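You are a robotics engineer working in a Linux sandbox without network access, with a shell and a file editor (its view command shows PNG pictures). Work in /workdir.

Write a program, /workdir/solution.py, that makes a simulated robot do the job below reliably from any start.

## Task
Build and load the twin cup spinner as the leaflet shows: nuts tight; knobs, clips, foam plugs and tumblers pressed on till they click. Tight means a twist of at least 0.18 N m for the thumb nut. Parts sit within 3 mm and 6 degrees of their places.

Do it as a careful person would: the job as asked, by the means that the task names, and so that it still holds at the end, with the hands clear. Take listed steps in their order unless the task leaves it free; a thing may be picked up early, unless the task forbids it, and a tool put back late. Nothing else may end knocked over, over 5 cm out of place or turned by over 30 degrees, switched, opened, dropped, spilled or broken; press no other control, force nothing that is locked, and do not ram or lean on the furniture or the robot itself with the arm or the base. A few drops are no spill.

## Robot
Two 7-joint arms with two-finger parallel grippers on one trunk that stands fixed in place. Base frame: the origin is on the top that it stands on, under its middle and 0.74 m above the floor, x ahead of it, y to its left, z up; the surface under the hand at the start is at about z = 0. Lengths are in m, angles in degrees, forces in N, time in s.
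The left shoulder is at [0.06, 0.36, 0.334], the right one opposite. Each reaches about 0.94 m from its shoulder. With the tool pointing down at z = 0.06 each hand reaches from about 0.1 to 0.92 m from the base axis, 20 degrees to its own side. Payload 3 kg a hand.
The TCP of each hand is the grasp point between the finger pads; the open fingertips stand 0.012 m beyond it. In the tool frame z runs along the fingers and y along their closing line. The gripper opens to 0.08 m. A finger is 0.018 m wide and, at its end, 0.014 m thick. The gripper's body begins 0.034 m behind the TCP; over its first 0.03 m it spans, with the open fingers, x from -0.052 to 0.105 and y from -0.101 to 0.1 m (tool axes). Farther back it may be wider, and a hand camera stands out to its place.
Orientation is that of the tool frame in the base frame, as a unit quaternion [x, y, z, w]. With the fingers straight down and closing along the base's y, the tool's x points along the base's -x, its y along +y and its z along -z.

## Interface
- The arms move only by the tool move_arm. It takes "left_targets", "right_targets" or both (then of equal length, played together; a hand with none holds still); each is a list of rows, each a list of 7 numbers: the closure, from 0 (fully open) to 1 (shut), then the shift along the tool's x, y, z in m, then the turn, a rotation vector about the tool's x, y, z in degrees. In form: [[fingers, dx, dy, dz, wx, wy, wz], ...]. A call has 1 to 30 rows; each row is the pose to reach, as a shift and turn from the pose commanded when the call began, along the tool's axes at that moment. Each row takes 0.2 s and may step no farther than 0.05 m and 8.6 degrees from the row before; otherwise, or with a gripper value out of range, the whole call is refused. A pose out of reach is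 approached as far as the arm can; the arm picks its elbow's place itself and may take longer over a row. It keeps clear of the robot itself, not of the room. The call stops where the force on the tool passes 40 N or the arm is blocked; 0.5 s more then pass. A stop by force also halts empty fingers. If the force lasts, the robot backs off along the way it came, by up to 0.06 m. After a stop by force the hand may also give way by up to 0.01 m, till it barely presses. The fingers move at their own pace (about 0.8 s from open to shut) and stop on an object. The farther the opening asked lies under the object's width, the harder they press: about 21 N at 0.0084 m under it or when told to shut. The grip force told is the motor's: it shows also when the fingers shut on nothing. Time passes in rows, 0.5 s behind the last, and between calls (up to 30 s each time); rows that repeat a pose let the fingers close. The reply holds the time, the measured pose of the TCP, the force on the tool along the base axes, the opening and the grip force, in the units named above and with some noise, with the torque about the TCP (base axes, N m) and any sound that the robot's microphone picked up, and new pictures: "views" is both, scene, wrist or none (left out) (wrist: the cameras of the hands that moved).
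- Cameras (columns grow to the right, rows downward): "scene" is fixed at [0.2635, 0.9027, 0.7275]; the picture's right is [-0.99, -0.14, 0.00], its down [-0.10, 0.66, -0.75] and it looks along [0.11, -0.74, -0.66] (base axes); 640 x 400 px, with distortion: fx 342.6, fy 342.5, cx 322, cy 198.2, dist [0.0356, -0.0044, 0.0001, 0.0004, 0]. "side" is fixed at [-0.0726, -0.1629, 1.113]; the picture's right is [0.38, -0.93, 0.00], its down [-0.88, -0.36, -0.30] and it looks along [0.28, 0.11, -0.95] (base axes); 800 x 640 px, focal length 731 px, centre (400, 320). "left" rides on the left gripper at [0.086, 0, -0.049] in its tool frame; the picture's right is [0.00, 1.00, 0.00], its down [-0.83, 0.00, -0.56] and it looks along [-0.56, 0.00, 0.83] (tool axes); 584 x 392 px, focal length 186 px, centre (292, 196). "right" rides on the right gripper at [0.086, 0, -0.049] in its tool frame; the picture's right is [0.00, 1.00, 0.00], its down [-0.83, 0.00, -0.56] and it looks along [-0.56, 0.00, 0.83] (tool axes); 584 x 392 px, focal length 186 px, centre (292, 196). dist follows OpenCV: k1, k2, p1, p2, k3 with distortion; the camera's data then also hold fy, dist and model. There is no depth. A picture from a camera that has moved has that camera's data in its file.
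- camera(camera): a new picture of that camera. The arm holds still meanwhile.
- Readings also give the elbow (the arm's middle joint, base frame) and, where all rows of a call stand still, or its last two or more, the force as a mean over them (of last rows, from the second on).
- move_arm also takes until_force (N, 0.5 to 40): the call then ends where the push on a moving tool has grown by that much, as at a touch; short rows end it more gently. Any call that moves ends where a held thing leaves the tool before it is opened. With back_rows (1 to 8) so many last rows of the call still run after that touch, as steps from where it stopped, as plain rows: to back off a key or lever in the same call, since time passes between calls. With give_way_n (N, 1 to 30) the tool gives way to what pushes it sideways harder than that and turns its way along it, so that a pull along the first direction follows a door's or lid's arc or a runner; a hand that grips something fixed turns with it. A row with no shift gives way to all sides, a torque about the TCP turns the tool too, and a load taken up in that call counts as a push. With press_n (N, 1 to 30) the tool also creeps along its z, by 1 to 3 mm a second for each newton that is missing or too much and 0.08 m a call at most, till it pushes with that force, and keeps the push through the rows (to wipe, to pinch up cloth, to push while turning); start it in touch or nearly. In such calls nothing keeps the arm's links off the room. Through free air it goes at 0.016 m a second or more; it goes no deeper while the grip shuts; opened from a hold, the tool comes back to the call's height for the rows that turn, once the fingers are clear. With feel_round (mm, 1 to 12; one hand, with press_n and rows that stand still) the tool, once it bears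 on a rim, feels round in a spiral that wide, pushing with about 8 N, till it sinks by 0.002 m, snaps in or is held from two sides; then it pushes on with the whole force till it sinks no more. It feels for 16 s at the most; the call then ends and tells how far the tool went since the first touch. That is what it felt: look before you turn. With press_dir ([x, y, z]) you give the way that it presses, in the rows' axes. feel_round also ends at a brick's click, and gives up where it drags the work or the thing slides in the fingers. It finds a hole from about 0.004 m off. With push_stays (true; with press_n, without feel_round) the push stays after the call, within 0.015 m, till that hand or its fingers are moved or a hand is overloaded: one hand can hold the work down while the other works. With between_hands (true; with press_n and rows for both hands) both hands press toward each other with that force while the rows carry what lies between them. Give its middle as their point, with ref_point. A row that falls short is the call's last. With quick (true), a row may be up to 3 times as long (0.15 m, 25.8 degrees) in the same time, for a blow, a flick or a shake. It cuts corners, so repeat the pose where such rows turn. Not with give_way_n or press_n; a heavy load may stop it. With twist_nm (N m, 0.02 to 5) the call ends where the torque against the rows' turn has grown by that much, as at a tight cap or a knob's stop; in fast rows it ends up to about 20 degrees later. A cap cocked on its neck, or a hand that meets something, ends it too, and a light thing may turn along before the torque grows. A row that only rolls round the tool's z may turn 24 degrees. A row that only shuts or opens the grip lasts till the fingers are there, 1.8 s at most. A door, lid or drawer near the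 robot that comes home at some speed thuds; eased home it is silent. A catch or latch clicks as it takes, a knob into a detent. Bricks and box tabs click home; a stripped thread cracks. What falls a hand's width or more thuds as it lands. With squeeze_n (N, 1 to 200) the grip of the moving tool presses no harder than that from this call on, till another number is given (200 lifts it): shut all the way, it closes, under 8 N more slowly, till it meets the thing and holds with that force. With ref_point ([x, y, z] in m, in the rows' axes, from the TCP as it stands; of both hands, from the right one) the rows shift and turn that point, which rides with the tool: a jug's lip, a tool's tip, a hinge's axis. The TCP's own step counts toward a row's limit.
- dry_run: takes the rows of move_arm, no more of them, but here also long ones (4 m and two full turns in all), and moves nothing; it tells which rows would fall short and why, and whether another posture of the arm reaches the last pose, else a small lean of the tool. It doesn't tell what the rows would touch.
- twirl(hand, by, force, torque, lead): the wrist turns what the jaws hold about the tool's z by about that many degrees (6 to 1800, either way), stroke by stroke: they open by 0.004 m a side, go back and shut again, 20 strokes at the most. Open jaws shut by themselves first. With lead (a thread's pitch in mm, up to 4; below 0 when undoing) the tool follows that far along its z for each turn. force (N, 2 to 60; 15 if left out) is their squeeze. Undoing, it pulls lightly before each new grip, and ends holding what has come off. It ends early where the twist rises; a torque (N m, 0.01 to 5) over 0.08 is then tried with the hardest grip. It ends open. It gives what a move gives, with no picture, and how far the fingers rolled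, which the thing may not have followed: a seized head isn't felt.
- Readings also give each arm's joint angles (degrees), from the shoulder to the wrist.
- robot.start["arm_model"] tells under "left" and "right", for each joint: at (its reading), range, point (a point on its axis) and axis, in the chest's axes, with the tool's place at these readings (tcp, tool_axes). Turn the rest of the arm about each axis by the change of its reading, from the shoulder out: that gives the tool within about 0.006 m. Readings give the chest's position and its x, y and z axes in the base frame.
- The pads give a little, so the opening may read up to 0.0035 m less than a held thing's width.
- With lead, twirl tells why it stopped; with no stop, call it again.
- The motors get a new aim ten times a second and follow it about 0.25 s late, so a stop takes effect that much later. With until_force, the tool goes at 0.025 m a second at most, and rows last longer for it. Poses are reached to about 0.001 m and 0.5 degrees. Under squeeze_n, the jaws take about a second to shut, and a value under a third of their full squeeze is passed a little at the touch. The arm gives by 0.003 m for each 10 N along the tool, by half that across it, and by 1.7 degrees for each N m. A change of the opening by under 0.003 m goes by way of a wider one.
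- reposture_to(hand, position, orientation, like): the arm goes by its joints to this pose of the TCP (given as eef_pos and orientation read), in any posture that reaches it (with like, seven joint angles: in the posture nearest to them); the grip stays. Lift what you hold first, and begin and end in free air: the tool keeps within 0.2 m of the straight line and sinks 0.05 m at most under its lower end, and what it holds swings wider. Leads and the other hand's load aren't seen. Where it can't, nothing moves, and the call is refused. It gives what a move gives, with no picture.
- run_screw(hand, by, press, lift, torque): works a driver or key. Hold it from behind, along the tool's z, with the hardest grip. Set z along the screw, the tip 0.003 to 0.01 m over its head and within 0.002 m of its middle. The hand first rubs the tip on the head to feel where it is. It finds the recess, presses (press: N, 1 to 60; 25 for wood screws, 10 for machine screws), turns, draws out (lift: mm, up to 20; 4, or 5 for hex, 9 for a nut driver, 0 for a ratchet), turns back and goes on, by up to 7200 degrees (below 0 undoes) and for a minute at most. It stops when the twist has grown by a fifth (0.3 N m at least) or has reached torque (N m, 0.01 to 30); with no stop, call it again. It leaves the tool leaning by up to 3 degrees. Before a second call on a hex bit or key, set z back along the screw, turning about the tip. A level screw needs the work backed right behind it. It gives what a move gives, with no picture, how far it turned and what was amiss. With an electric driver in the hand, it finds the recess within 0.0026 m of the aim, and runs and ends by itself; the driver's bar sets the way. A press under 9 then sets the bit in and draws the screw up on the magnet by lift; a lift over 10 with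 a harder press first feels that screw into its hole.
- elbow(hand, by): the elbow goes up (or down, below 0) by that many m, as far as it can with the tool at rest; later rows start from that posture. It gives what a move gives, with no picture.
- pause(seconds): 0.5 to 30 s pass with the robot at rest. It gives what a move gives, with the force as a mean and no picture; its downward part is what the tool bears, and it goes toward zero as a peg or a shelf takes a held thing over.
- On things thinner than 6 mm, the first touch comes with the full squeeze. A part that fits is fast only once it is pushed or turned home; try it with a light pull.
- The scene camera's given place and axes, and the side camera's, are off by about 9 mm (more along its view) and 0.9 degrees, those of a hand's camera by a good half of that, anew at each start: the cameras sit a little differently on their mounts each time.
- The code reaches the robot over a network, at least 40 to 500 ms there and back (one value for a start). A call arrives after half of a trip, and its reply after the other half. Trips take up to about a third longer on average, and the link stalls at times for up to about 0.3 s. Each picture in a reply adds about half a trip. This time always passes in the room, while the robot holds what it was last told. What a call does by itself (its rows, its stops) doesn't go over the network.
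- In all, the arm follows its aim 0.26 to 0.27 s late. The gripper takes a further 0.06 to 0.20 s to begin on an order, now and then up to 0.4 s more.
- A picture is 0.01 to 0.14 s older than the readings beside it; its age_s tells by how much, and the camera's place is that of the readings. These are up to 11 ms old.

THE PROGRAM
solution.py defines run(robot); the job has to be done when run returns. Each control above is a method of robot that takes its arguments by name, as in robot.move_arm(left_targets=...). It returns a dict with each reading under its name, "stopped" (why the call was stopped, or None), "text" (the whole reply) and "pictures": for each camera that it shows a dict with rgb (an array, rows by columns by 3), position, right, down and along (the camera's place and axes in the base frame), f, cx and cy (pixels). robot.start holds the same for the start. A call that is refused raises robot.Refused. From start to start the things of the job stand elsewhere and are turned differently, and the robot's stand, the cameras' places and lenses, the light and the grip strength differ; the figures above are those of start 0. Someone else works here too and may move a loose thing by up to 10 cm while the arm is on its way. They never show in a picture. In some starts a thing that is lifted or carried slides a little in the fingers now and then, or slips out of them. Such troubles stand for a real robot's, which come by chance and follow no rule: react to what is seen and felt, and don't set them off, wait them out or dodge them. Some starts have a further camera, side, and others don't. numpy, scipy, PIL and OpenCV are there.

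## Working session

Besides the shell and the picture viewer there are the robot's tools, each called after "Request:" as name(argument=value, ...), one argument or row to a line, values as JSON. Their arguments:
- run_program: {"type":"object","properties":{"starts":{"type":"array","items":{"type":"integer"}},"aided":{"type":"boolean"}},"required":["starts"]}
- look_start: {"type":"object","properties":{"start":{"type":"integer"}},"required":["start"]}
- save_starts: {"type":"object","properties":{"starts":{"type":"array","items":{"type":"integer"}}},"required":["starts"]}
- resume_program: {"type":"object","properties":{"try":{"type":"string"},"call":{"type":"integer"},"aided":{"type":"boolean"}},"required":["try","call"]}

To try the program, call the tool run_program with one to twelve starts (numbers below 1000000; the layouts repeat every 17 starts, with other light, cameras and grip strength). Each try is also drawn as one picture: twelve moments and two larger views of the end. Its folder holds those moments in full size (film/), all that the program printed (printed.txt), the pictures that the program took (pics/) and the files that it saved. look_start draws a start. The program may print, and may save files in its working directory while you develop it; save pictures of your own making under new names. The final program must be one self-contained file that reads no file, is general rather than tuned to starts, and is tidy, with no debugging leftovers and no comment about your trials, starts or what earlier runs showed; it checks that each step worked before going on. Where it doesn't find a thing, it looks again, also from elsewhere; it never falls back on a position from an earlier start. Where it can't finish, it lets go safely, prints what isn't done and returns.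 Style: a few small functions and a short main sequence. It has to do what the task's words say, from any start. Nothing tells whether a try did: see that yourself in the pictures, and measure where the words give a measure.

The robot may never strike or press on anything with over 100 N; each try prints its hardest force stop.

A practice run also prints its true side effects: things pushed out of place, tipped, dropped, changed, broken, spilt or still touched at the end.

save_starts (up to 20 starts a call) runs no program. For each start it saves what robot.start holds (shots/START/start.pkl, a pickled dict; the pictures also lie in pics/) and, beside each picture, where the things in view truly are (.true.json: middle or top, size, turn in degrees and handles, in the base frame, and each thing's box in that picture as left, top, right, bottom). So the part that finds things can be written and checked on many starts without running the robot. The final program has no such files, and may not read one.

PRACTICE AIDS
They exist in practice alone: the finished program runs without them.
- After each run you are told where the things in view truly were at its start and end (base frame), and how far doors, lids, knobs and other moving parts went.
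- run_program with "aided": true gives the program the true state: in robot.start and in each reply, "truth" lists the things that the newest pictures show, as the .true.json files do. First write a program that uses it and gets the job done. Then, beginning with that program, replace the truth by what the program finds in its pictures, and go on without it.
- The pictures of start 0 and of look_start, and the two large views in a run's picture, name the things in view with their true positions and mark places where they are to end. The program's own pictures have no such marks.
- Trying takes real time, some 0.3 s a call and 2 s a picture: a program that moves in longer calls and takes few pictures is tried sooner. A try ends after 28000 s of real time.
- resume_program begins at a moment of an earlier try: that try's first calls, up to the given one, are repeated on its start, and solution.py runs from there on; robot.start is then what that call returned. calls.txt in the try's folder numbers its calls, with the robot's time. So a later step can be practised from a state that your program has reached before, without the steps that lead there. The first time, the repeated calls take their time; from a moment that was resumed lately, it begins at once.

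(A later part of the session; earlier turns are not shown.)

View /workdir/v/side0.png

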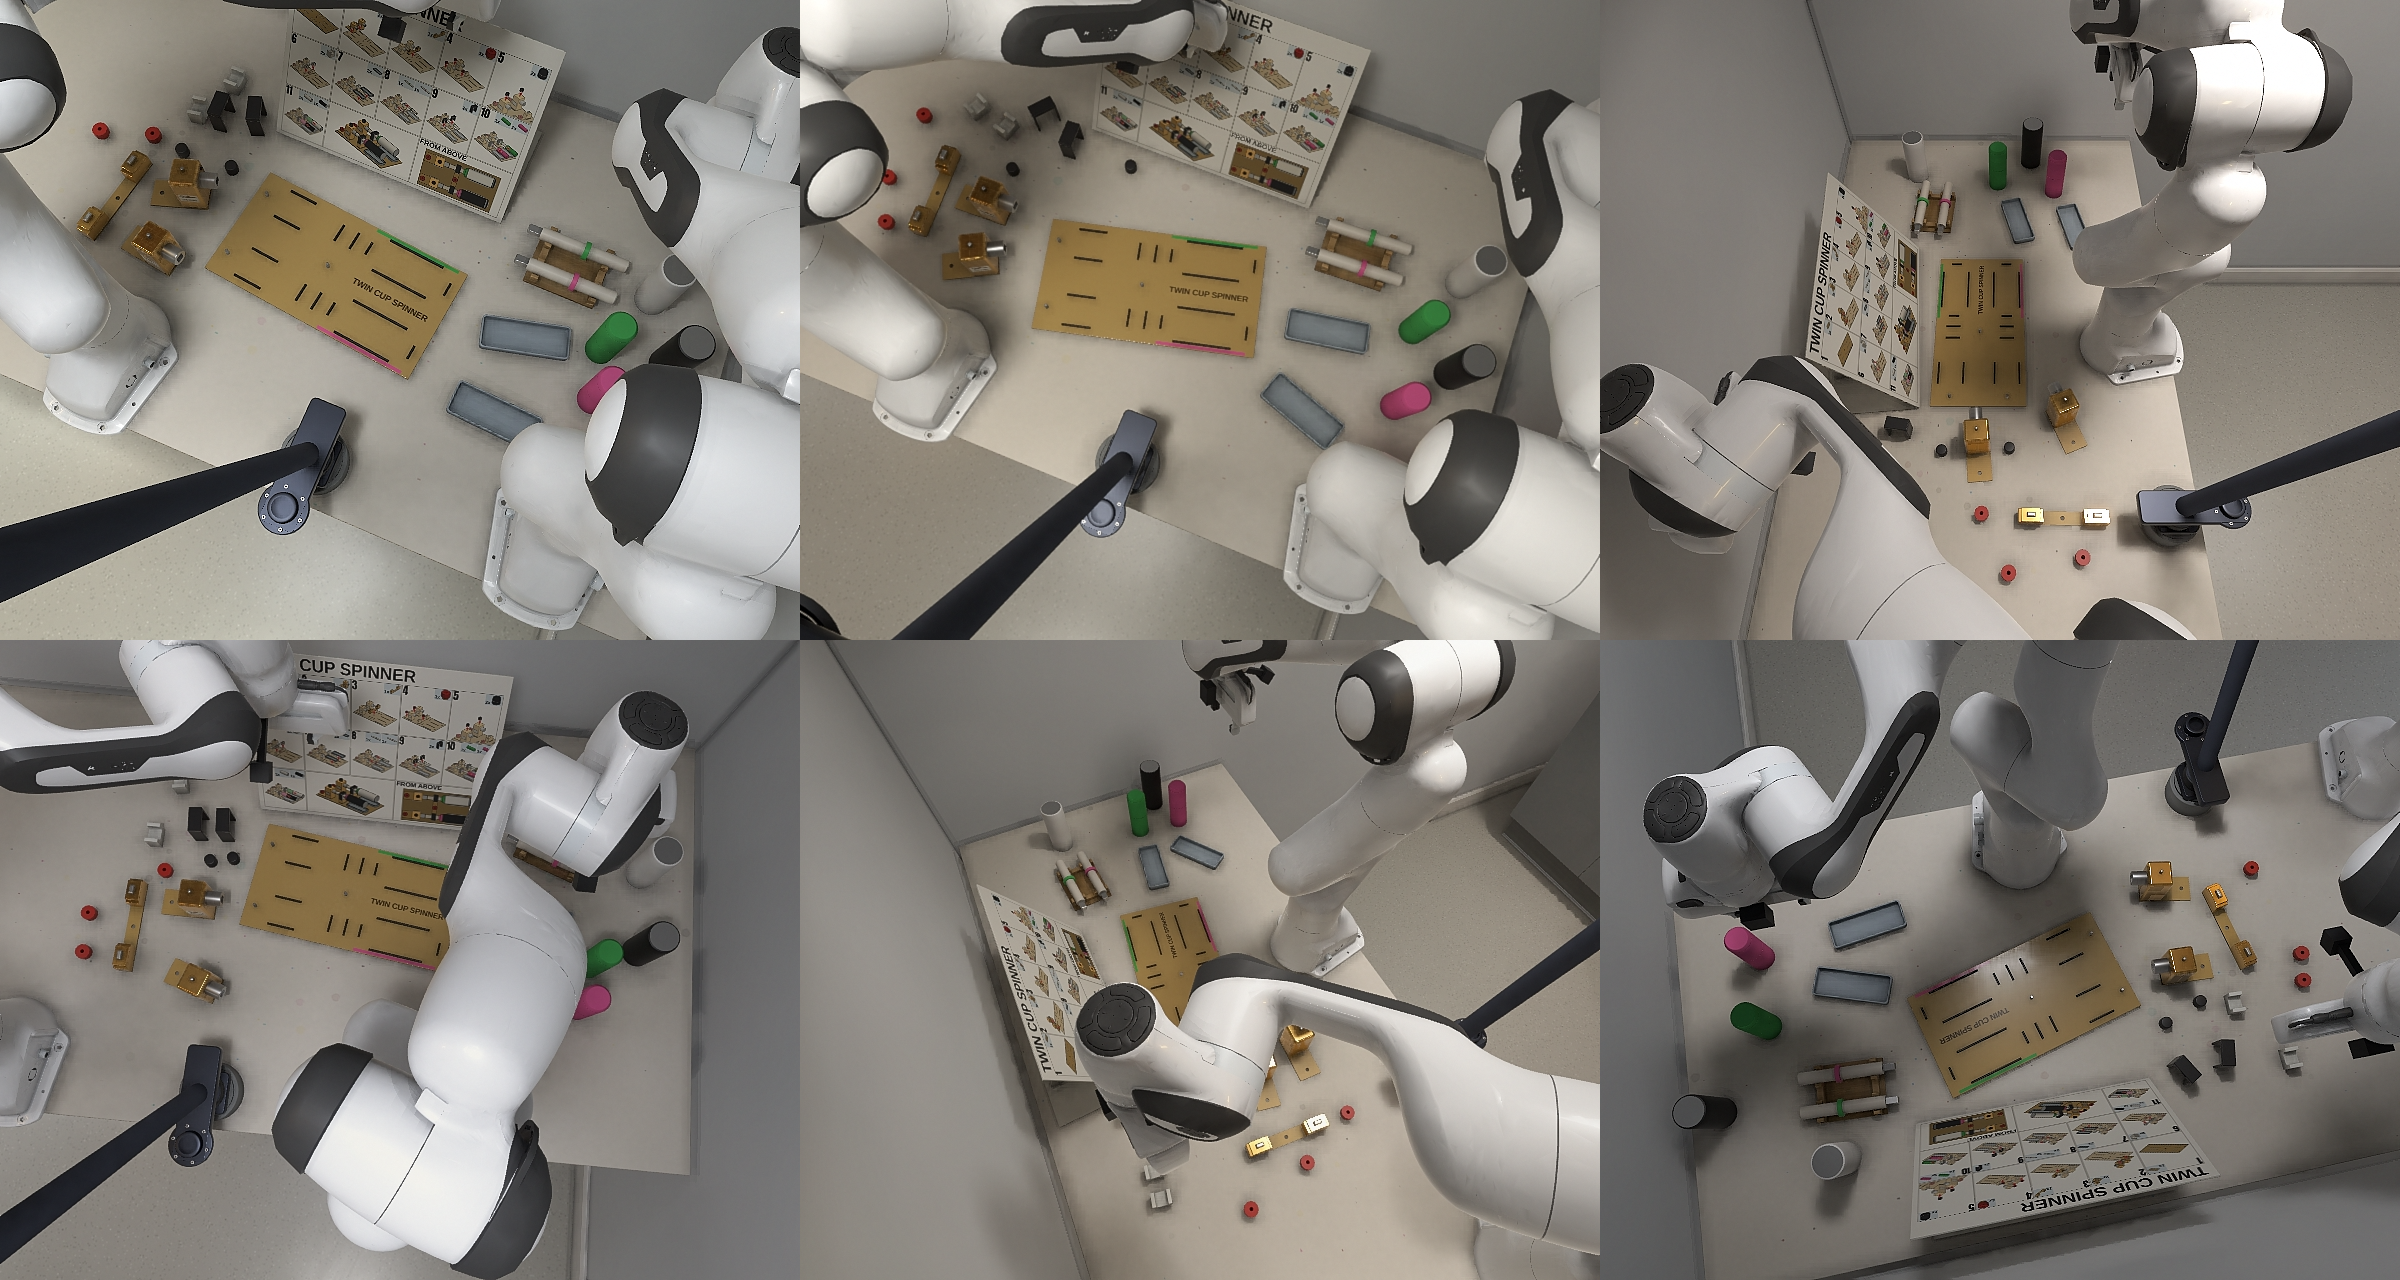

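View /workdir/v/scene0.png

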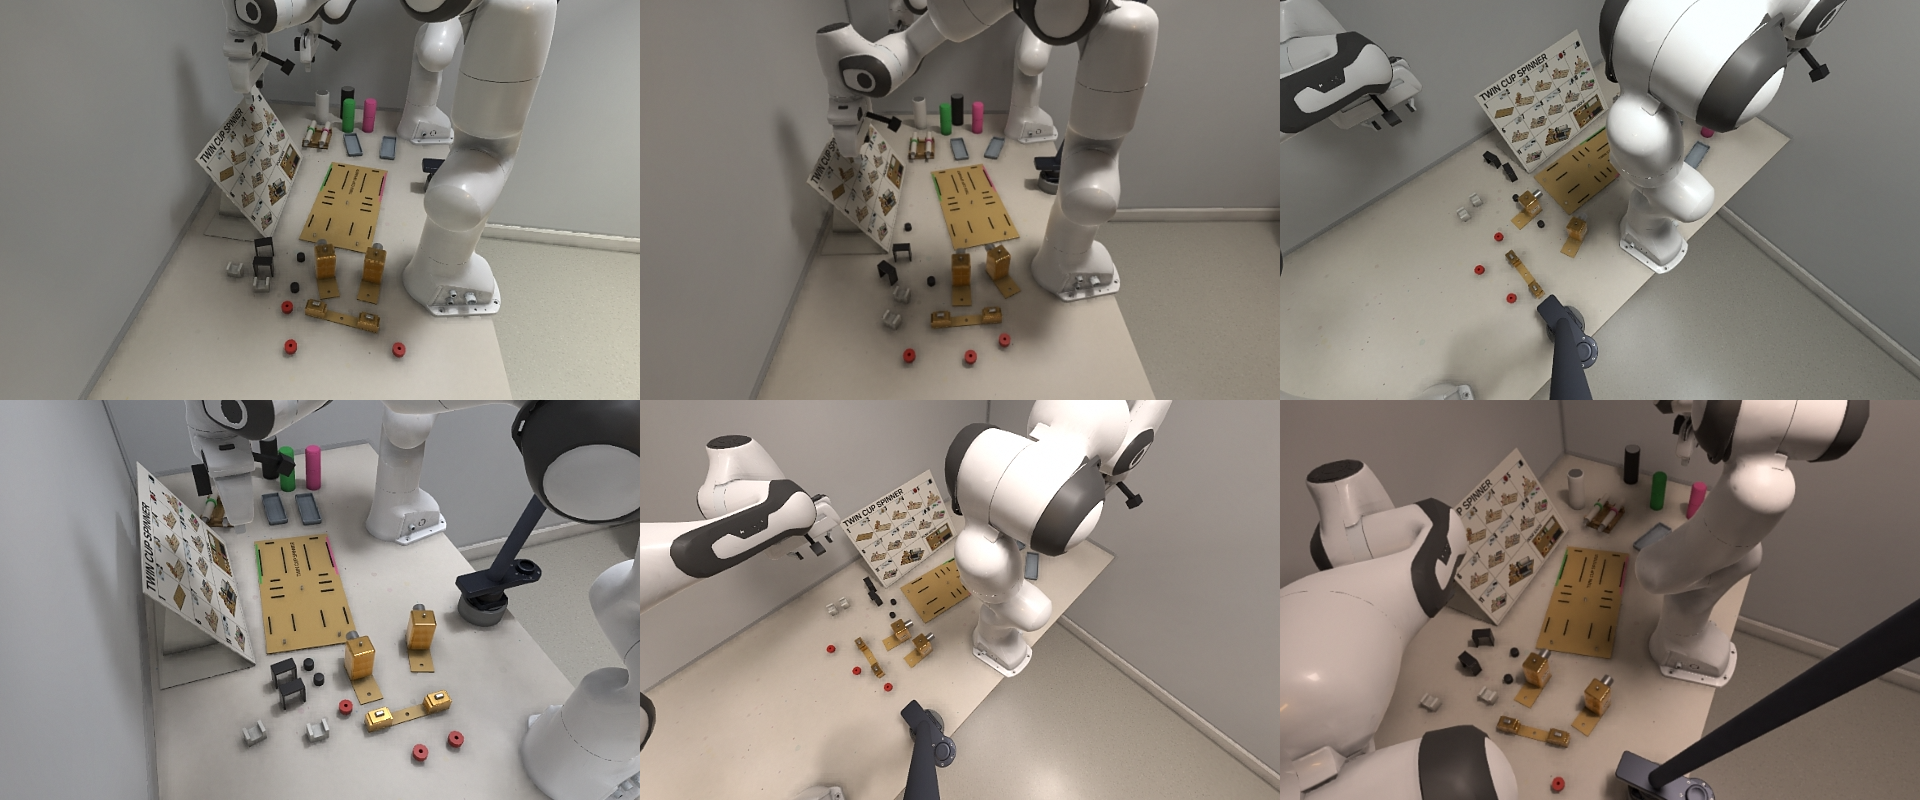

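View /workdir/v/side1.png

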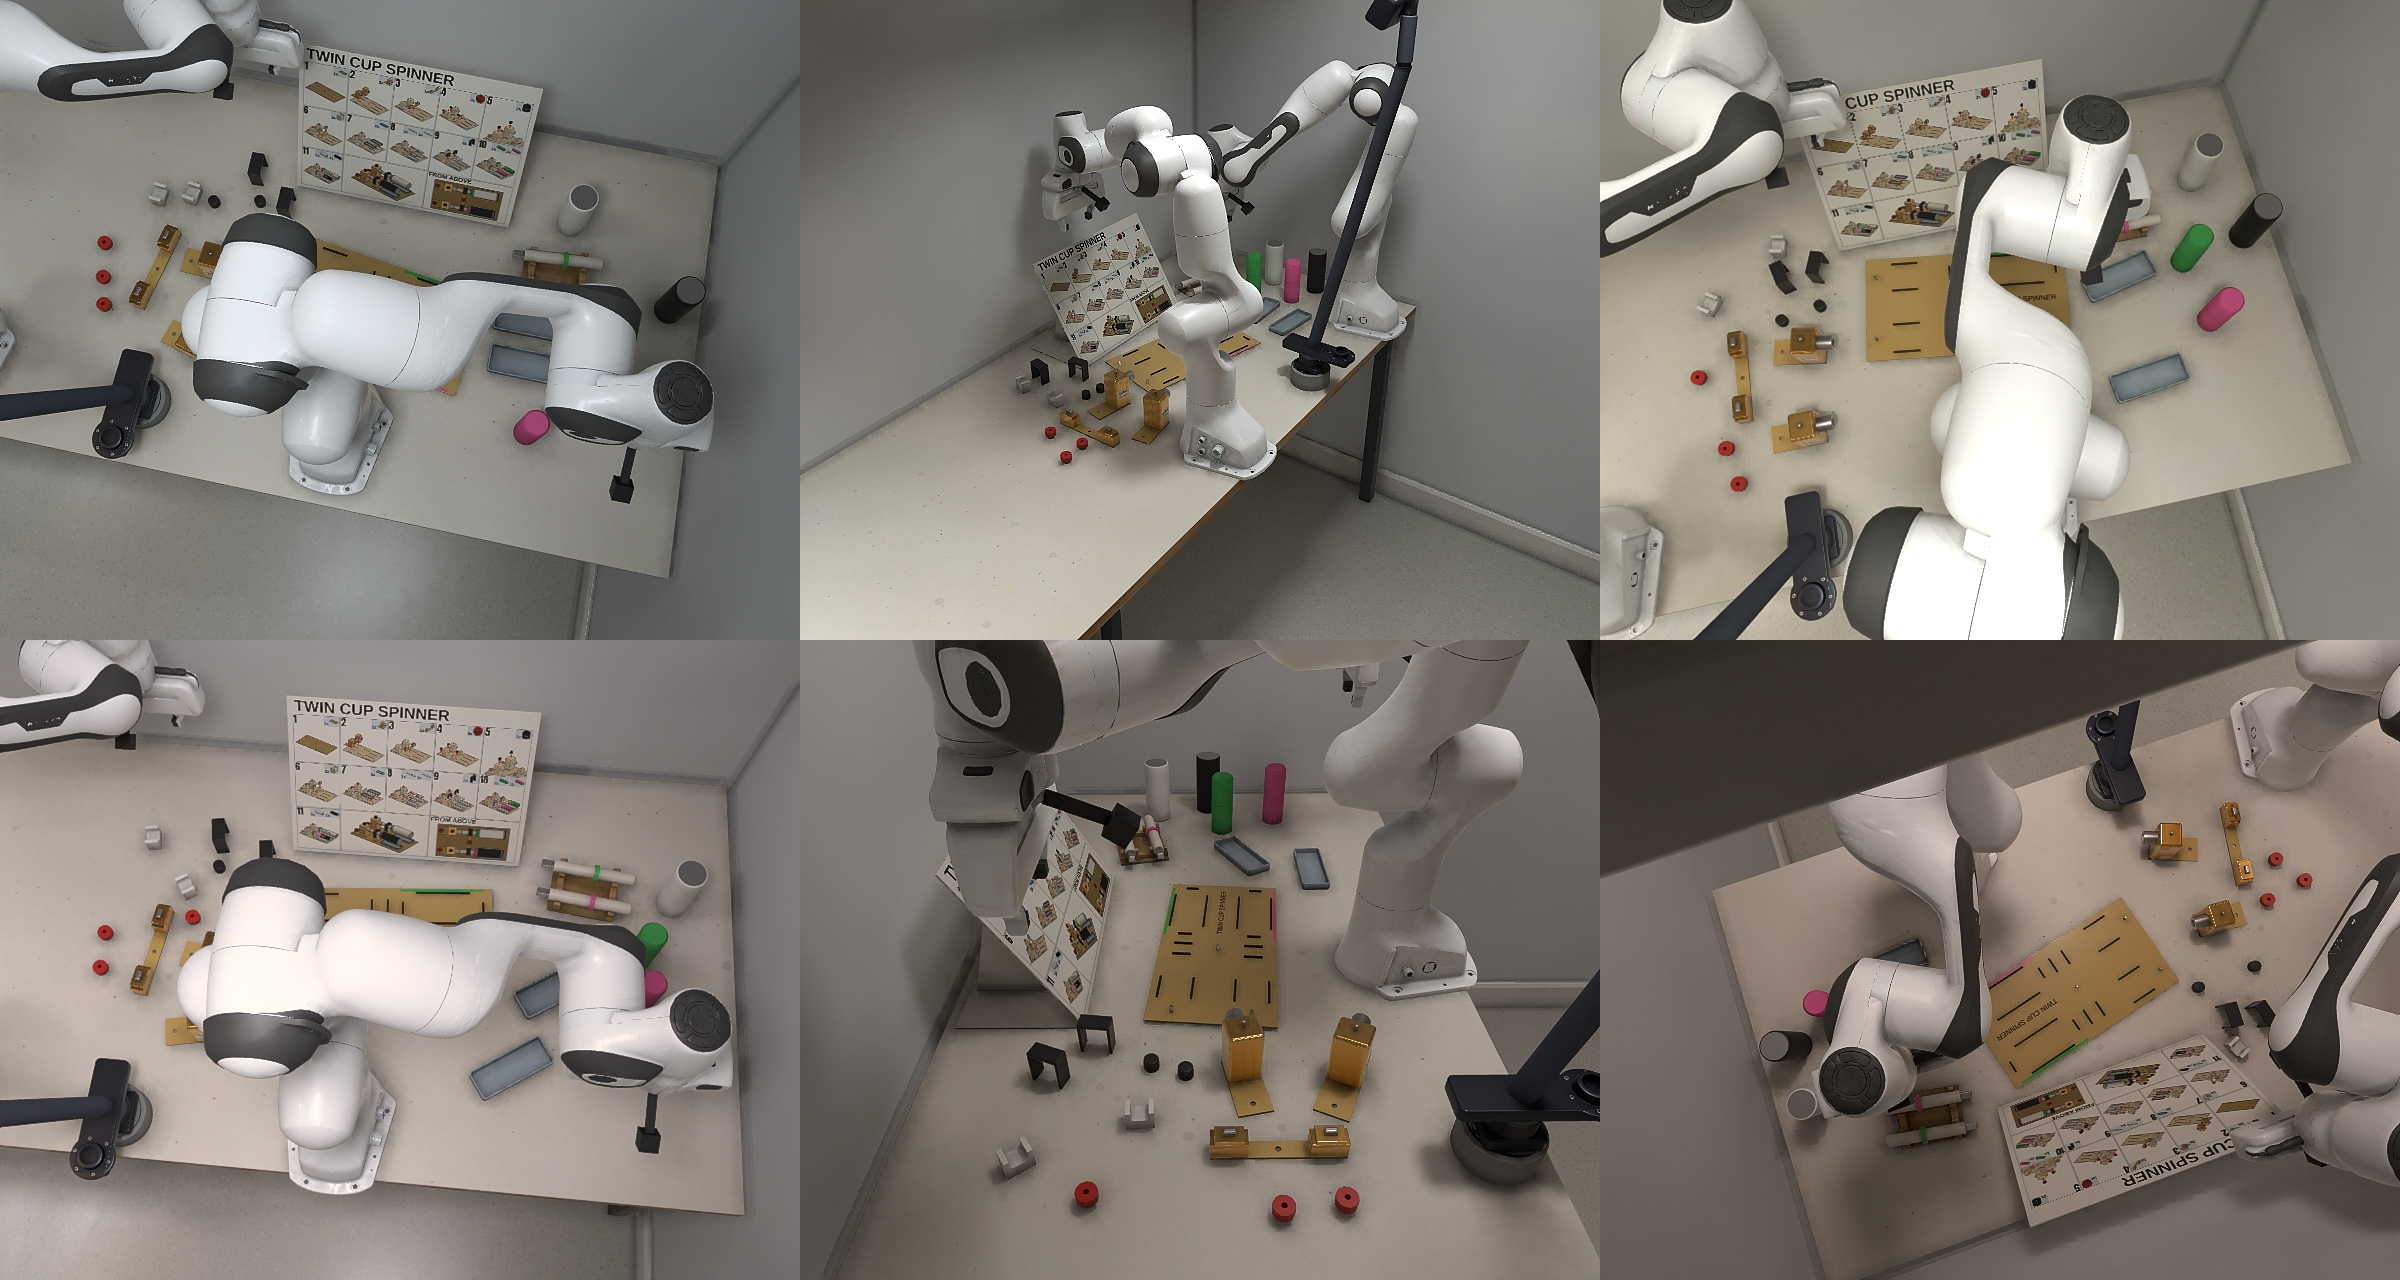

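View /workdir/v/side2.png

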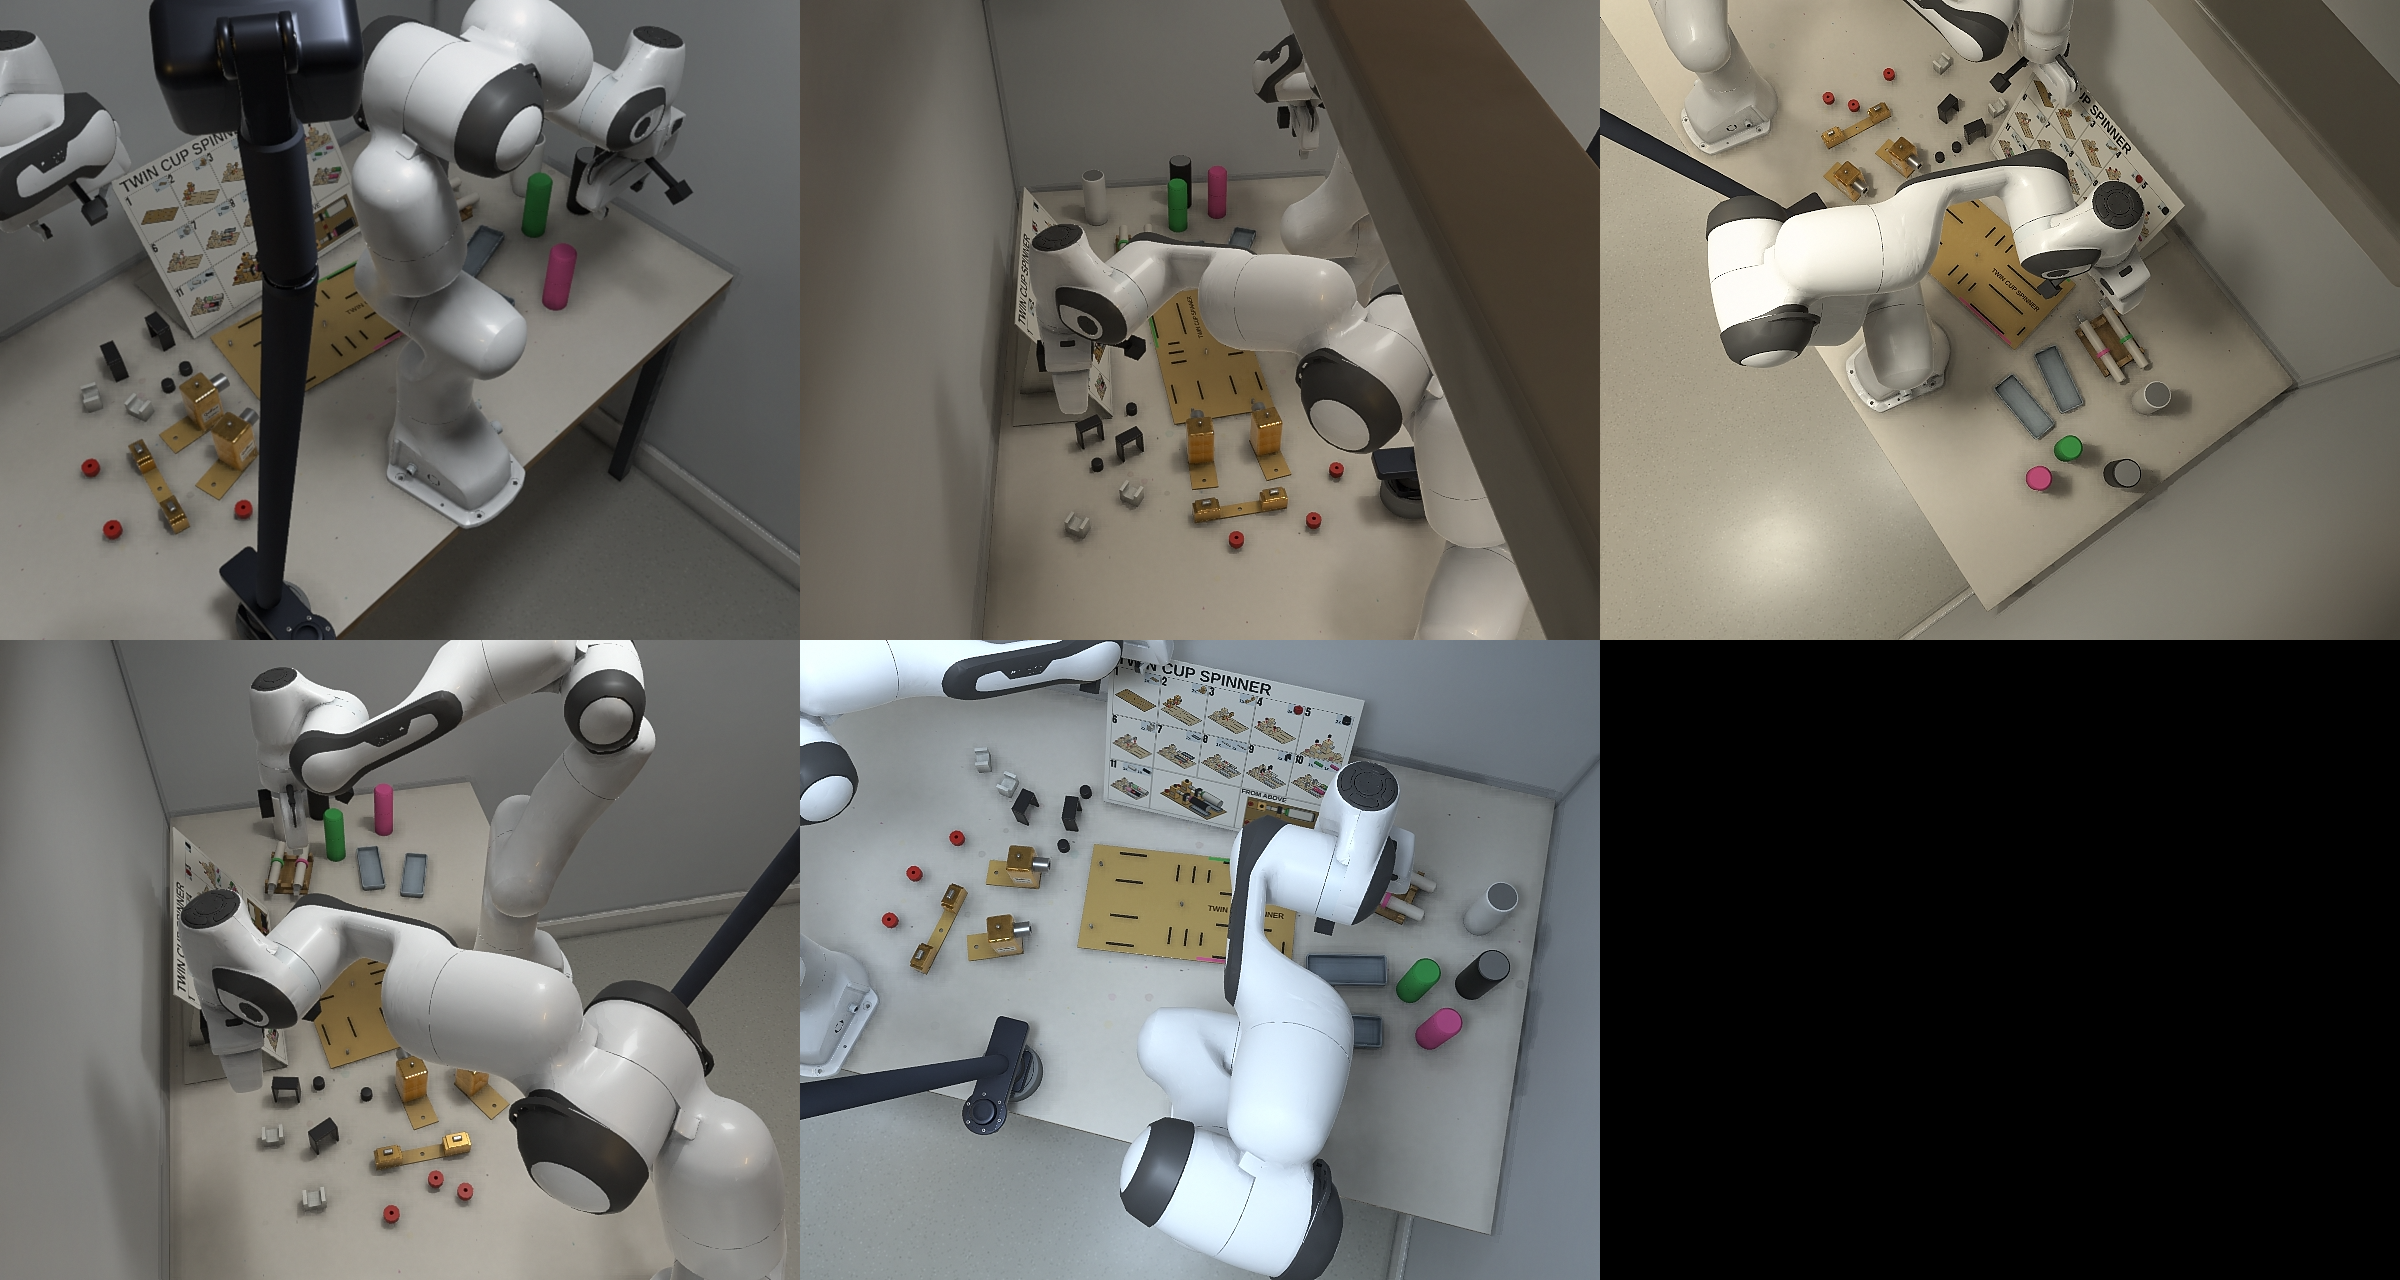

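Request:
look_start(
  start=5,
)

```text
clock: 0.0
left_eef_pos: [0.5121, -0.0479, 0.3354]
left_orientation: [0.0, 1.0, 0.0, 0.0]
left_force: [0.2, -0.2, 0.4]
left_torque: [0.0, 0.02, 0.02]
left_finger_gap: 0.0801
left_grasp_force: 0.1
left_joint angles: [37.2, 10.4, 5.2, 104.6, -1.0, 65.0, 42.8]
left_elbow: [0.1639, 0.2675, 0.6309]
right_eef_pos: [0.1928, -0.7585, 0.3106]
right_orientation: [0.0, 1.0, 0.0, 0.0]
right_force: [-0.1, 0.8, -0.4]
right_torque: [-0.02, -0.01, 0.0]
right_finger_gap: 0.0798
right_grasp_force: 0.1
right_joint angles: [-50.5, -22.1, -20.2, 143.7, -8.9, 57.4, -64.5]
right_elbow: [0.0082, -0.3421, 0.6565]
chest position: [-0.0, 0.0002, 0.3341]
chest axes: [[1.0, 0.0004, 0.0], [-0.0004, 1.0, 0.0], [0.0, 0.0, 1.0]]
pictures: runs/002_start5/pics/000_scene.png, runs/002_start5/pics/000_right.png, runs/002_start5/pics/000_left.png, runs/002_start5/pics/000_side.png
```

View /workdir/runs/002_start5/pics/000_side.png

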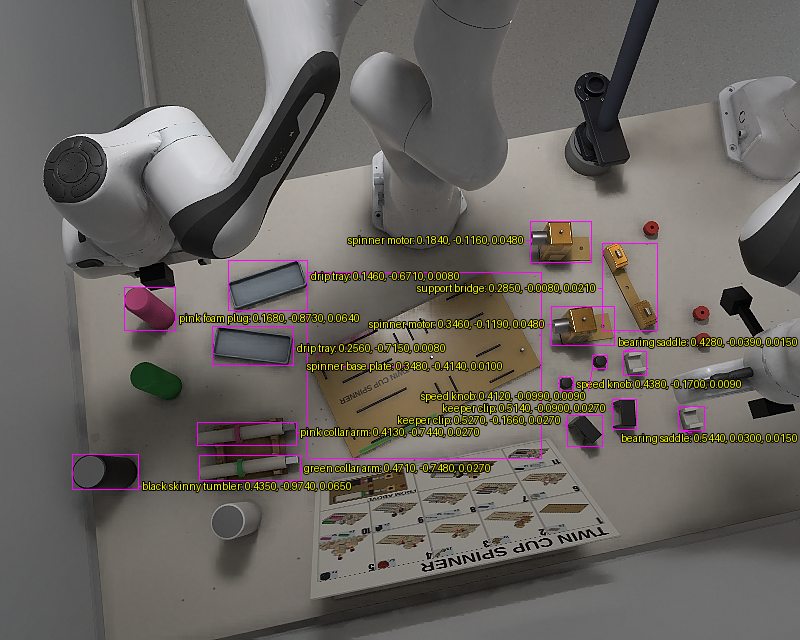

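```bash
cd /workdir && python3 - <<'E'
import json,glob,numpy as np
# layout relative to the plate
for s in range(17):
    T={}
    for f in glob.glob(f'/workdir/shots/{s}/pics/*.true.json'):
        for t in json.load(open(f))['things']:
            T[(t['name'],tuple(t['centre']))]=t
    out=[]
    for k in sorted(T):
        out.append(f"{k[0].split()[-1][:5]}({k[1][0]:.2f},{k[1][1]:.2f},{T[k]['yaw']:.0f})")
    print(s,' '.join(out))
E
cat shots/3/pics/000_left.true.json | head -c 1500; which gcc g++ cc clang; pip list 2>/dev/null
```

```text
0 saddl(0.47,0.44,-81) saddl(0.55,0.40,-91) tumbl(0.34,-0.44,-110) tray(0.17,-0.22,-94) tray(0.30,-0.23,-77) arm(0.47,-0.25,-2) clip(0.48,0.39,-84) clip(0.49,0.33,-70) arm(0.41,-0.25,178) plug(0.25,-0.35,-84) knob(0.39,0.43,-91) knob(0.40,0.34,-102) plate(0.29,0.10,-97) motor(0.21,0.38,-98) motor(0.32,0.38,-73) bridg(0.27,0.49,-97)
1 saddl(0.47,0.44,-106) saddl(0.48,0.50,-115) tumbl(0.33,-0.44,-108) tray(0.18,-0.23,-109) tray(0.33,-0.23,-80) arm(0.50,-0.23,2) clip(0.48,0.31,-87) clip(0.51,0.38,-129) arm(0.45,-0.23,-178) plug(0.25,-0.37,-128) knob(0.40,0.39,-102) knob(0.48,0.20,-110) plate(0.29,0.08,-76) motor(0.22,0.38,-62) motor(0.32,0.40,-89) bridg(0.31,0.50,-86)
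2 saddl(0.49,0.04,-93) saddl(0.51,-0.02,-94) tumbl(0.22,-0.94,-120) tray(0.12,-0.70,-77) tray(0.27,-0.72,-75) arm(0.51,-0.75,-4) clip(0.51,-0.17,-99) clip(0.60,-0.15,-74) arm(0.45,-0.74,176) plug(0.17,-0.83,-65) knob(0.29,-0.13,-58) knob(0.42,-0.12,-114) plate(0.35,-0.41,-90) motor(0.18,-0.18,-68) motor(0.35,-0.13,-86) bridg(0.19,0.00,-91)
3 saddl(0.45,0.17,-90) saddl(0.56,0.14,-79) tumbl(0.32,-0.72,-101) tray(0.26,-0.50,-96) tray(0.36,-0.53,-94) arm(0.53,-0.57,-21) clip(0.47,0.09,-84) clip(0.48,0.04,-84) arm(0.48,-0.55,159) plug(0.21,-0.62,-111) knob(0.41,0.07,-106) knob(0.42,0.03,-87) plate(0.37,-0.20,-98) motor(0.18,0.05,-109) motor(0.33,0.08,-91) bridg(0.28,0.19,-91)
4 saddl(0.57,-0.05,-99) saddl(0.57,0.00,-102) tumbl(0.19,-0.95,-108) tray(0.16,-0.73,-55) tray(0.28,-0.73,-99) arm(0.50,-0.75,4) clip(0.49,-0.15,-88) clip(0.56,-0.17,-99) arm(0.44,-0.75,-176) plug(0.15,-0.86,-77) knob(0.39,-0.15,-109) knob(0.44,-0.19,-68) plate(0.35,-0.42,-98) motor(0.20,-0.14,-93) motor(0.30,-0.12,-102) bridg(0.31,0.00,-95)
5 saddl(0.43,-0.04,-93) saddl(0.54,0.03,-91) tumbl(0.43,-0.97,-112) tray(0.15,-0.67,-82) tray(0.26,-0.71,-109) arm(0.47,-0.75,-4) clip(0.51,-0.09,-103) clip(0.53,-0.17,-61) arm(0.41,-0.74,176) plug(0.17,-0.87,-57) knob(0.41,-0.10,-78) knob(0.44,-0.17,-89) plate(0.35,-0.41,-76) motor(0.18,-0.12,-100) motor(0.35,-0.12,-93) bridg(0.28,-0.01,-80)
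6 saddl(0.40,0.08,-95) saddl(0.41,0.02,-99) tumbl(0.37,-0.92,-93) tray(0.21,-0.67,-90) tray(0.29,-0.67,-90) arm(0.42,-0.69,4) clip(0.42,-0.17,-89) clip(0.48,-0.10,-88) arm(0.36,-0.70,-176) plug(0.09,-0.69,-88) knob(0.41,-0.03,-79) knob(0.42,-0.11,-99) plate(0.25,-0.38,-98) motor(0.12,-0.06,-106) motor(0.28,-0.06,-93) bridg(0.25,0.05,-100)
7 saddl(0.46,0.45,-100) saddl(0.57,0.45,-111) tumbl(0.23,-0.45,-95) tray(0.19,-0.22,-97) tray(0.29,-0.23,-90) arm(0.53,-0.26,-18) clip(0.49,0.33,-84) clip(0.57,0.39,-101) arm(0.48,-0.24,162) plug(0.26,-0.35,-73) knob(0.41,0.34,-91) knob(0.42,0.38,-85) plate(0.34,0.08,-104) motor(0.20,0.39,-82) motor(0.34,0.37,-101) bridg(0.32,0.49,-90)
8 saddl(0.46,0.15,-125) saddl(0.55,0.01,-102) tumbl(0.39,-0.87,-124) tray(0.15,-0.62,-83) tray(0.36,-0.61,-77) arm(0.51,-0.63,0) clip(0.48,0.01,-77) clip(0.48,-0.06,-109) arm(0.45,-0.63,-180) plug(0.24,-0.76,-65) knob(0.40,0.03,-84) knob(0.41,-0.05,-87) plate(0.36,-0.32,-98) motor(0.18,0.01,-90) motor(0.33,-0.01,-100) bridg(0.31,0.11,-91)
9 saddl(0.42,-0.04,-56) saddl(0.52,0.04,-79) tumbl(0.19,-0.89,-100) tray(0.14,-0.64,-56) tray(0.29,-0.71,-58) arm(0.51,-0.76,-7) clip(0.49,-0.18,-81) clip(0.53,-0.08,-80) arm(0.46,-0.76,173) plug(0.27,-0.85,-96) knob(0.39,-0.16,-67) knob(0.47,-0.09,-111) plate(0.36,-0.41,-85) motor(0.16,-0.10,-79) motor(0.29,-0.11,-98) bridg(0.30,0.00,-97)
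10 saddl(0.43,-0.04,-86) saddl(0.57,0.02,-54) tumbl(0.34,-0.94,-84) tray(0.13,-0.65,-89) tray(0.27,-0.71,-60) arm(0.51,-0.74,12) clip(0.50,-0.17,-97) clip(0.56,-0.11,-112) arm(0.45,-0.76,-168) plug(0.19,-0.88,-105) knob(0.38,-0.12,-86) knob(0.42,-0.13,-127) plate(0.33,-0.40,-95) motor(0.16,-0.10,-115) motor(0.30,-0.11,-78) bridg(0.26,0.00,-90)
11 saddl(0.55,0.19,-102) saddl(0.57,0.04,-66) tumbl(0.29,-0.75,-54) tray(0.20,-0.53,-86) tray(0.34,-0.52,-117) arm(0.53,-0.56,-9) clip(0.51,0.04,-94) clip(0.53,0.10,-78) arm(0.47,-0.55,171) plug(0.24,-0.67,-100) knob(0.44,0.13,-92) knob(0.44,0.01,-106) plate(0.36,-0.22,-76) motor(0.16,0.06,-112) motor(0.33,0.10,-94) bridg(0.20,0.19,-101)
12 saddl(0.43,-0.06,-71) saddl(0.51,-0.02,-111) tumbl(0.26,-0.97,-77) tray(0.18,-0.61,-78) tray(0.30,-0.72,-74) arm(0.47,-0.75,-8) clip(0.54,-0.08,-102) clip(0.54,-0.17,-93) arm(0.41,-0.74,172) plug(0.12,-0.74,-98) knob(0.45,-0.12,-96) knob(0.46,-0.16,-99) plate(0.36,-0.41,-97) motor(0.25,-0.11,-76) motor(0.35,-0.12,-91) bridg(0.29,-0.00,-100)
13 saddl(0.49,-0.04,-123) saddl(0.58,0.01,-120) tumbl(0.33,-0.94,-65) tray(0.21,-0.73,-113) tray(0.31,-0.69,-87) arm(0.48,-0.73,-1) clip(0.49,-0.15,-61) clip(0.56,-0.18,-64) arm(0.42,-0.73,178) plug(0.24,-0.89,-74) knob(0.48,-0.25,-76) knob(0.55,-0.12,-79) plate(0.32,-0.40,-84) motor(0.23,-0.12,-79) motor(0.36,-0.11,-89) bridg(0.30,0.00,-85)
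14 saddl(0.49,0.18,-78) saddl(0.53,0.01,-91) tumbl(0.26,-0.81,-112) tray(0.18,-0.59,-85) tray(0.27,-0.58,-101) arm(0.44,-0.58,-3) clip(0.43,0.07,-74) clip(0.45,-0.02,-101) arm(0.38,-0.58,177) plug(0.12,-0.73,-94) knob(0.35,-0.01,-105) knob(0.40,-0.02,-86) plate(0.29,-0.27,-78) motor(0.15,0.05,-75) motor(0.28,0.03,-75) bridg(0.24,0.16,-94)
15 saddl(0.50,0.05,-91) saddl(0.56,-0.08,-92) tumbl(0.36,-0.97,-114) tray(0.17,-0.69,-108) tray(0.27,-0.73,-93) arm(0.48,-0.76,-14) clip(0.47,-0.06,-64) clip(0.52,-0.16,-103) arm(0.43,-0.74,166) plug(0.20,-0.87,-120) knob(0.38,-0.13,-102) knob(0.46,-0.17,-92) plate(0.37,-0.40,-81) motor(0.18,-0.10,-61) motor(0.30,-0.11,-81) bridg(0.31,0.00,-90)
16 saddl(0.51,0.17,-100) saddl(0.55,0.23,-70) tumbl(0.34,-0.73,-122) tray(0.21,-0.53,-80) tray(0.31,-0.51,-77) arm(0.51,-0.55,-12) clip(0.47,0.12,-100) clip(0.48,0.03,-83) arm(0.45,-0.54,168) plug(0.23,-0.68,-111) knob(0.42,0.04,-96) knob(0.54,0.03,-118) plate(0.36,-0.22,-83) motor(0.21,0.09,-68) motor(0.35,0.10,-81) bridg(0.21,0.20,-98)
{"time_s": 0.0, "things": [{"name": "spinner base plate", "centre": [0.371, -0.203, 0.01], "size": [0.38, 0.2, 0.02], "yaw": -98.0, "tilt": 0, "foot_top_z": [0.0, 0.02], "box": [84, 0, 358, 117]}, {"name": "support bridge", "centre": [0.277, 0.191, 0.021], "size": [0.024, 0.166, 0.042], "yaw": -91.0, "tilt": 0, "foot_top_z": [0.0, 0.042], "box": [480, 0, 526, 19]}, {"name": "spinner motor", "centre": [0.185, 0.054, 0.048], "size": [0.124, 0.048, 0.096], "yaw": -109.0, "tilt": 0, "foot_top_z": [0.0, 0.096]}, {"name": "bearing saddle", "centre": [0.45, 0.175, 0.015], "size": [0.024, 0.036, 0.03], "yaw": -90.0, "tilt": 0, "foot_top_z": [0.0, 0.03], "box": [437, 77, 475, 103]}, {"name": "drip tray", "centre": [0.262, -0.502, 0.008], "size": [0.14, 0.054, 0.016], "yaw":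 -96.0, "tilt": 0, "foot_top_z": [0.0, 0.016]}, {"name": "pink collar arm", "centre": [0.478, -0.553, 0.027], "size": [0.03, 0.03, 0.17], "yaw": 159.0, "tilt": 90, "foot_top_z": [0.011, 0.043], "box": [0, 89, 86, 127]}, {"name": "spinner motor", "centre": [0.329, 0.082, 0.048], "size": [0.124, 0.048, 0.096], "yaw": -91.0, "tilt": 0, "foot_top_z": [0.0, 0.096], "box": [392, 0, 465, 12]}, {"name": "bearing saddle", "centre": [0.56, 0.145, 0.015], "size": [0.024, 0.036, 0.03], "yaw": -79.0, "tilt": 0, "foot_top_z": [0.0, 0.03], "box": [401, 141, 424, 165]}, {"name": "drip tray", "centre": [0.356, -0.533, 0.008], "size": [0.14, 0.054, 0.016], "yaw": -94.0, "tilt": 0, "foot_top_z": [0.0, 0.016], "box": [0, 0, 53, 37]}, {which: no gcc in (/usr/local/sbin:/usr/local/bin:/usr/sbin:/usr/bin:/sbin:/bin)
which: no g++ in (/usr/local/sbin:/usr/local/bin:/usr/sbin:/usr/bin:/sbin:/bin)
which: no cc in (/usr/local/sbin:/usr/local/bin:/usr/sbin:/usr/bin:/sbin:/bin)
which: no clang in (/usr/local/sbin:/usr/local/bin:/usr/sbin:/usr/bin:/sbin:/bin)
```

```bash
mkdir -p /workdir/dev && cd /workdir && cat > dev/base0.py <<'E'
import numpy as np, pickle, time
from scipy.spatial.transform import Rotation as Rot

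def down(yaw=0.0, pitch=0.0, roll=0.0):
    """tool pointing down; yaw 0 = camera toward the robot; pitch>0 swings the tool's z toward its own +x"""
    return Rot.from_euler('z', yaw, degrees=True).as_matrix() @ np.diag([-1., 1, -1]) @ Rot.from_euler('yx', [pitch, roll], degrees=True).as_matrix()

class Bot:
    def __init__(s, robot):
        s.r = robot; s.last = robot.start; s.grip = {'left': 0., 'right': 0.}; s.shots = []
    def pose(s, h):
        return np.array(s.last[h + '_eef_pos']), Rot.from_quat(s.last[h + '_orientation']).as_matrix()
    def rows(s, h, p, R, grip, step=0.045, turn=8.0):
        p0, R0 = s.pose(h)
        d = R0.T @ (np.array(p) - p0); w = Rot.from_matrix(R0.T @ R).as_rotvec(degrees=True)
        n = int(max(1, np.ceil(np.linalg.norm(d) / step), np.ceil(np.linalg.norm(w) / turn)))
        return [[grip, *(d * k / n), *(w * k / n)] for k in range(1, n + 1)]
    def go(s, h, p=None, R=None, grip=None, step=0.045, turn=8.0, hold=0, **kw):
        p0, R0 = s.pose(h)
        p = p0 if p is None else p; R = R0 if R is None else R
        if grip is not None: s.grip[h] = grip
        while True:
            rows = s.rows(h, p, R, s.grip[h], step, turn)
            rows += [rows[-1]] * hold
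            s.last = s.r.move_arm(**{h + '_targets': [[float(x) for x in r] for r in rows[:30]]}, **kw)
            if len(rows) <= 30 or s.last['stopped']: break
        if s.last['stopped']: print('stopped', h, s.last['stopped'])
        return s.last
    def shot(s, h, tag=''):
        r = s.r.camera(camera=h)
        pic = r['pictures'][h]
        s.shots.append(dict(pic, tag=tag, hand=h, pose=s.pose(h) if h in s.grip else None, truth=r.get('truth'), keys=list(r.keys())))
        return pic
    def save(s, name='shots.pkl'):
        pickle.dump(s.shots, open(name, 'wb'))
E
cat dev/base0.py > solution.py; cat >> solution.py <<'E'

def run(robot):
    b = Bot(robot)
    print(robot.start.keys()); print(robot.start.get('truth'))
    t = time.time()
    print(b.go('left', [0.40, 0.1, 0.34], down(0))['text'])
    # leaflet
    for z, x in ((0.22, 0.47), (0.15, 0.43), (0.08, 0.40)):
        for y in (0.19, 0.07, -0.05):
            b.go('left', [x, y, z], down(0, -20)); b.shot('left', 'leaf')
    print(b.last['text'], time.time() - t)
    b.go('left', [0.36, 0.1, 0.25], down(0))
    for p in ([0.36, 0.1, 0.2], [0.33, 0.2, 0.1], [0.33, 0.08, 0.1], [0.33, -0.03, 0.1], [0.33, 0.2, 0.16], [0.33, 0.38, 0.15], [0.28, 0.5, 0.1], [0.28, 0.6, 0.1], [0.48, 0.42, 0.1]):
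        b.go('left', p, down(0, 20)); b.shot('left', 'parts')
    b.go('left', [0.4, 0.4, 0.3], down(0))
    for p in ([0.42, -0.22, 0.2], [0.44, -0.2, 0.1], [0.30, -0.2, 0.12], [0.33, -0.3, 0.22]):
        b.go('right', p, down(0, 20)); b.shot('right', 'parts')
    print(time.time() - t)
    b.save()
E
```

```text
(no output)
```

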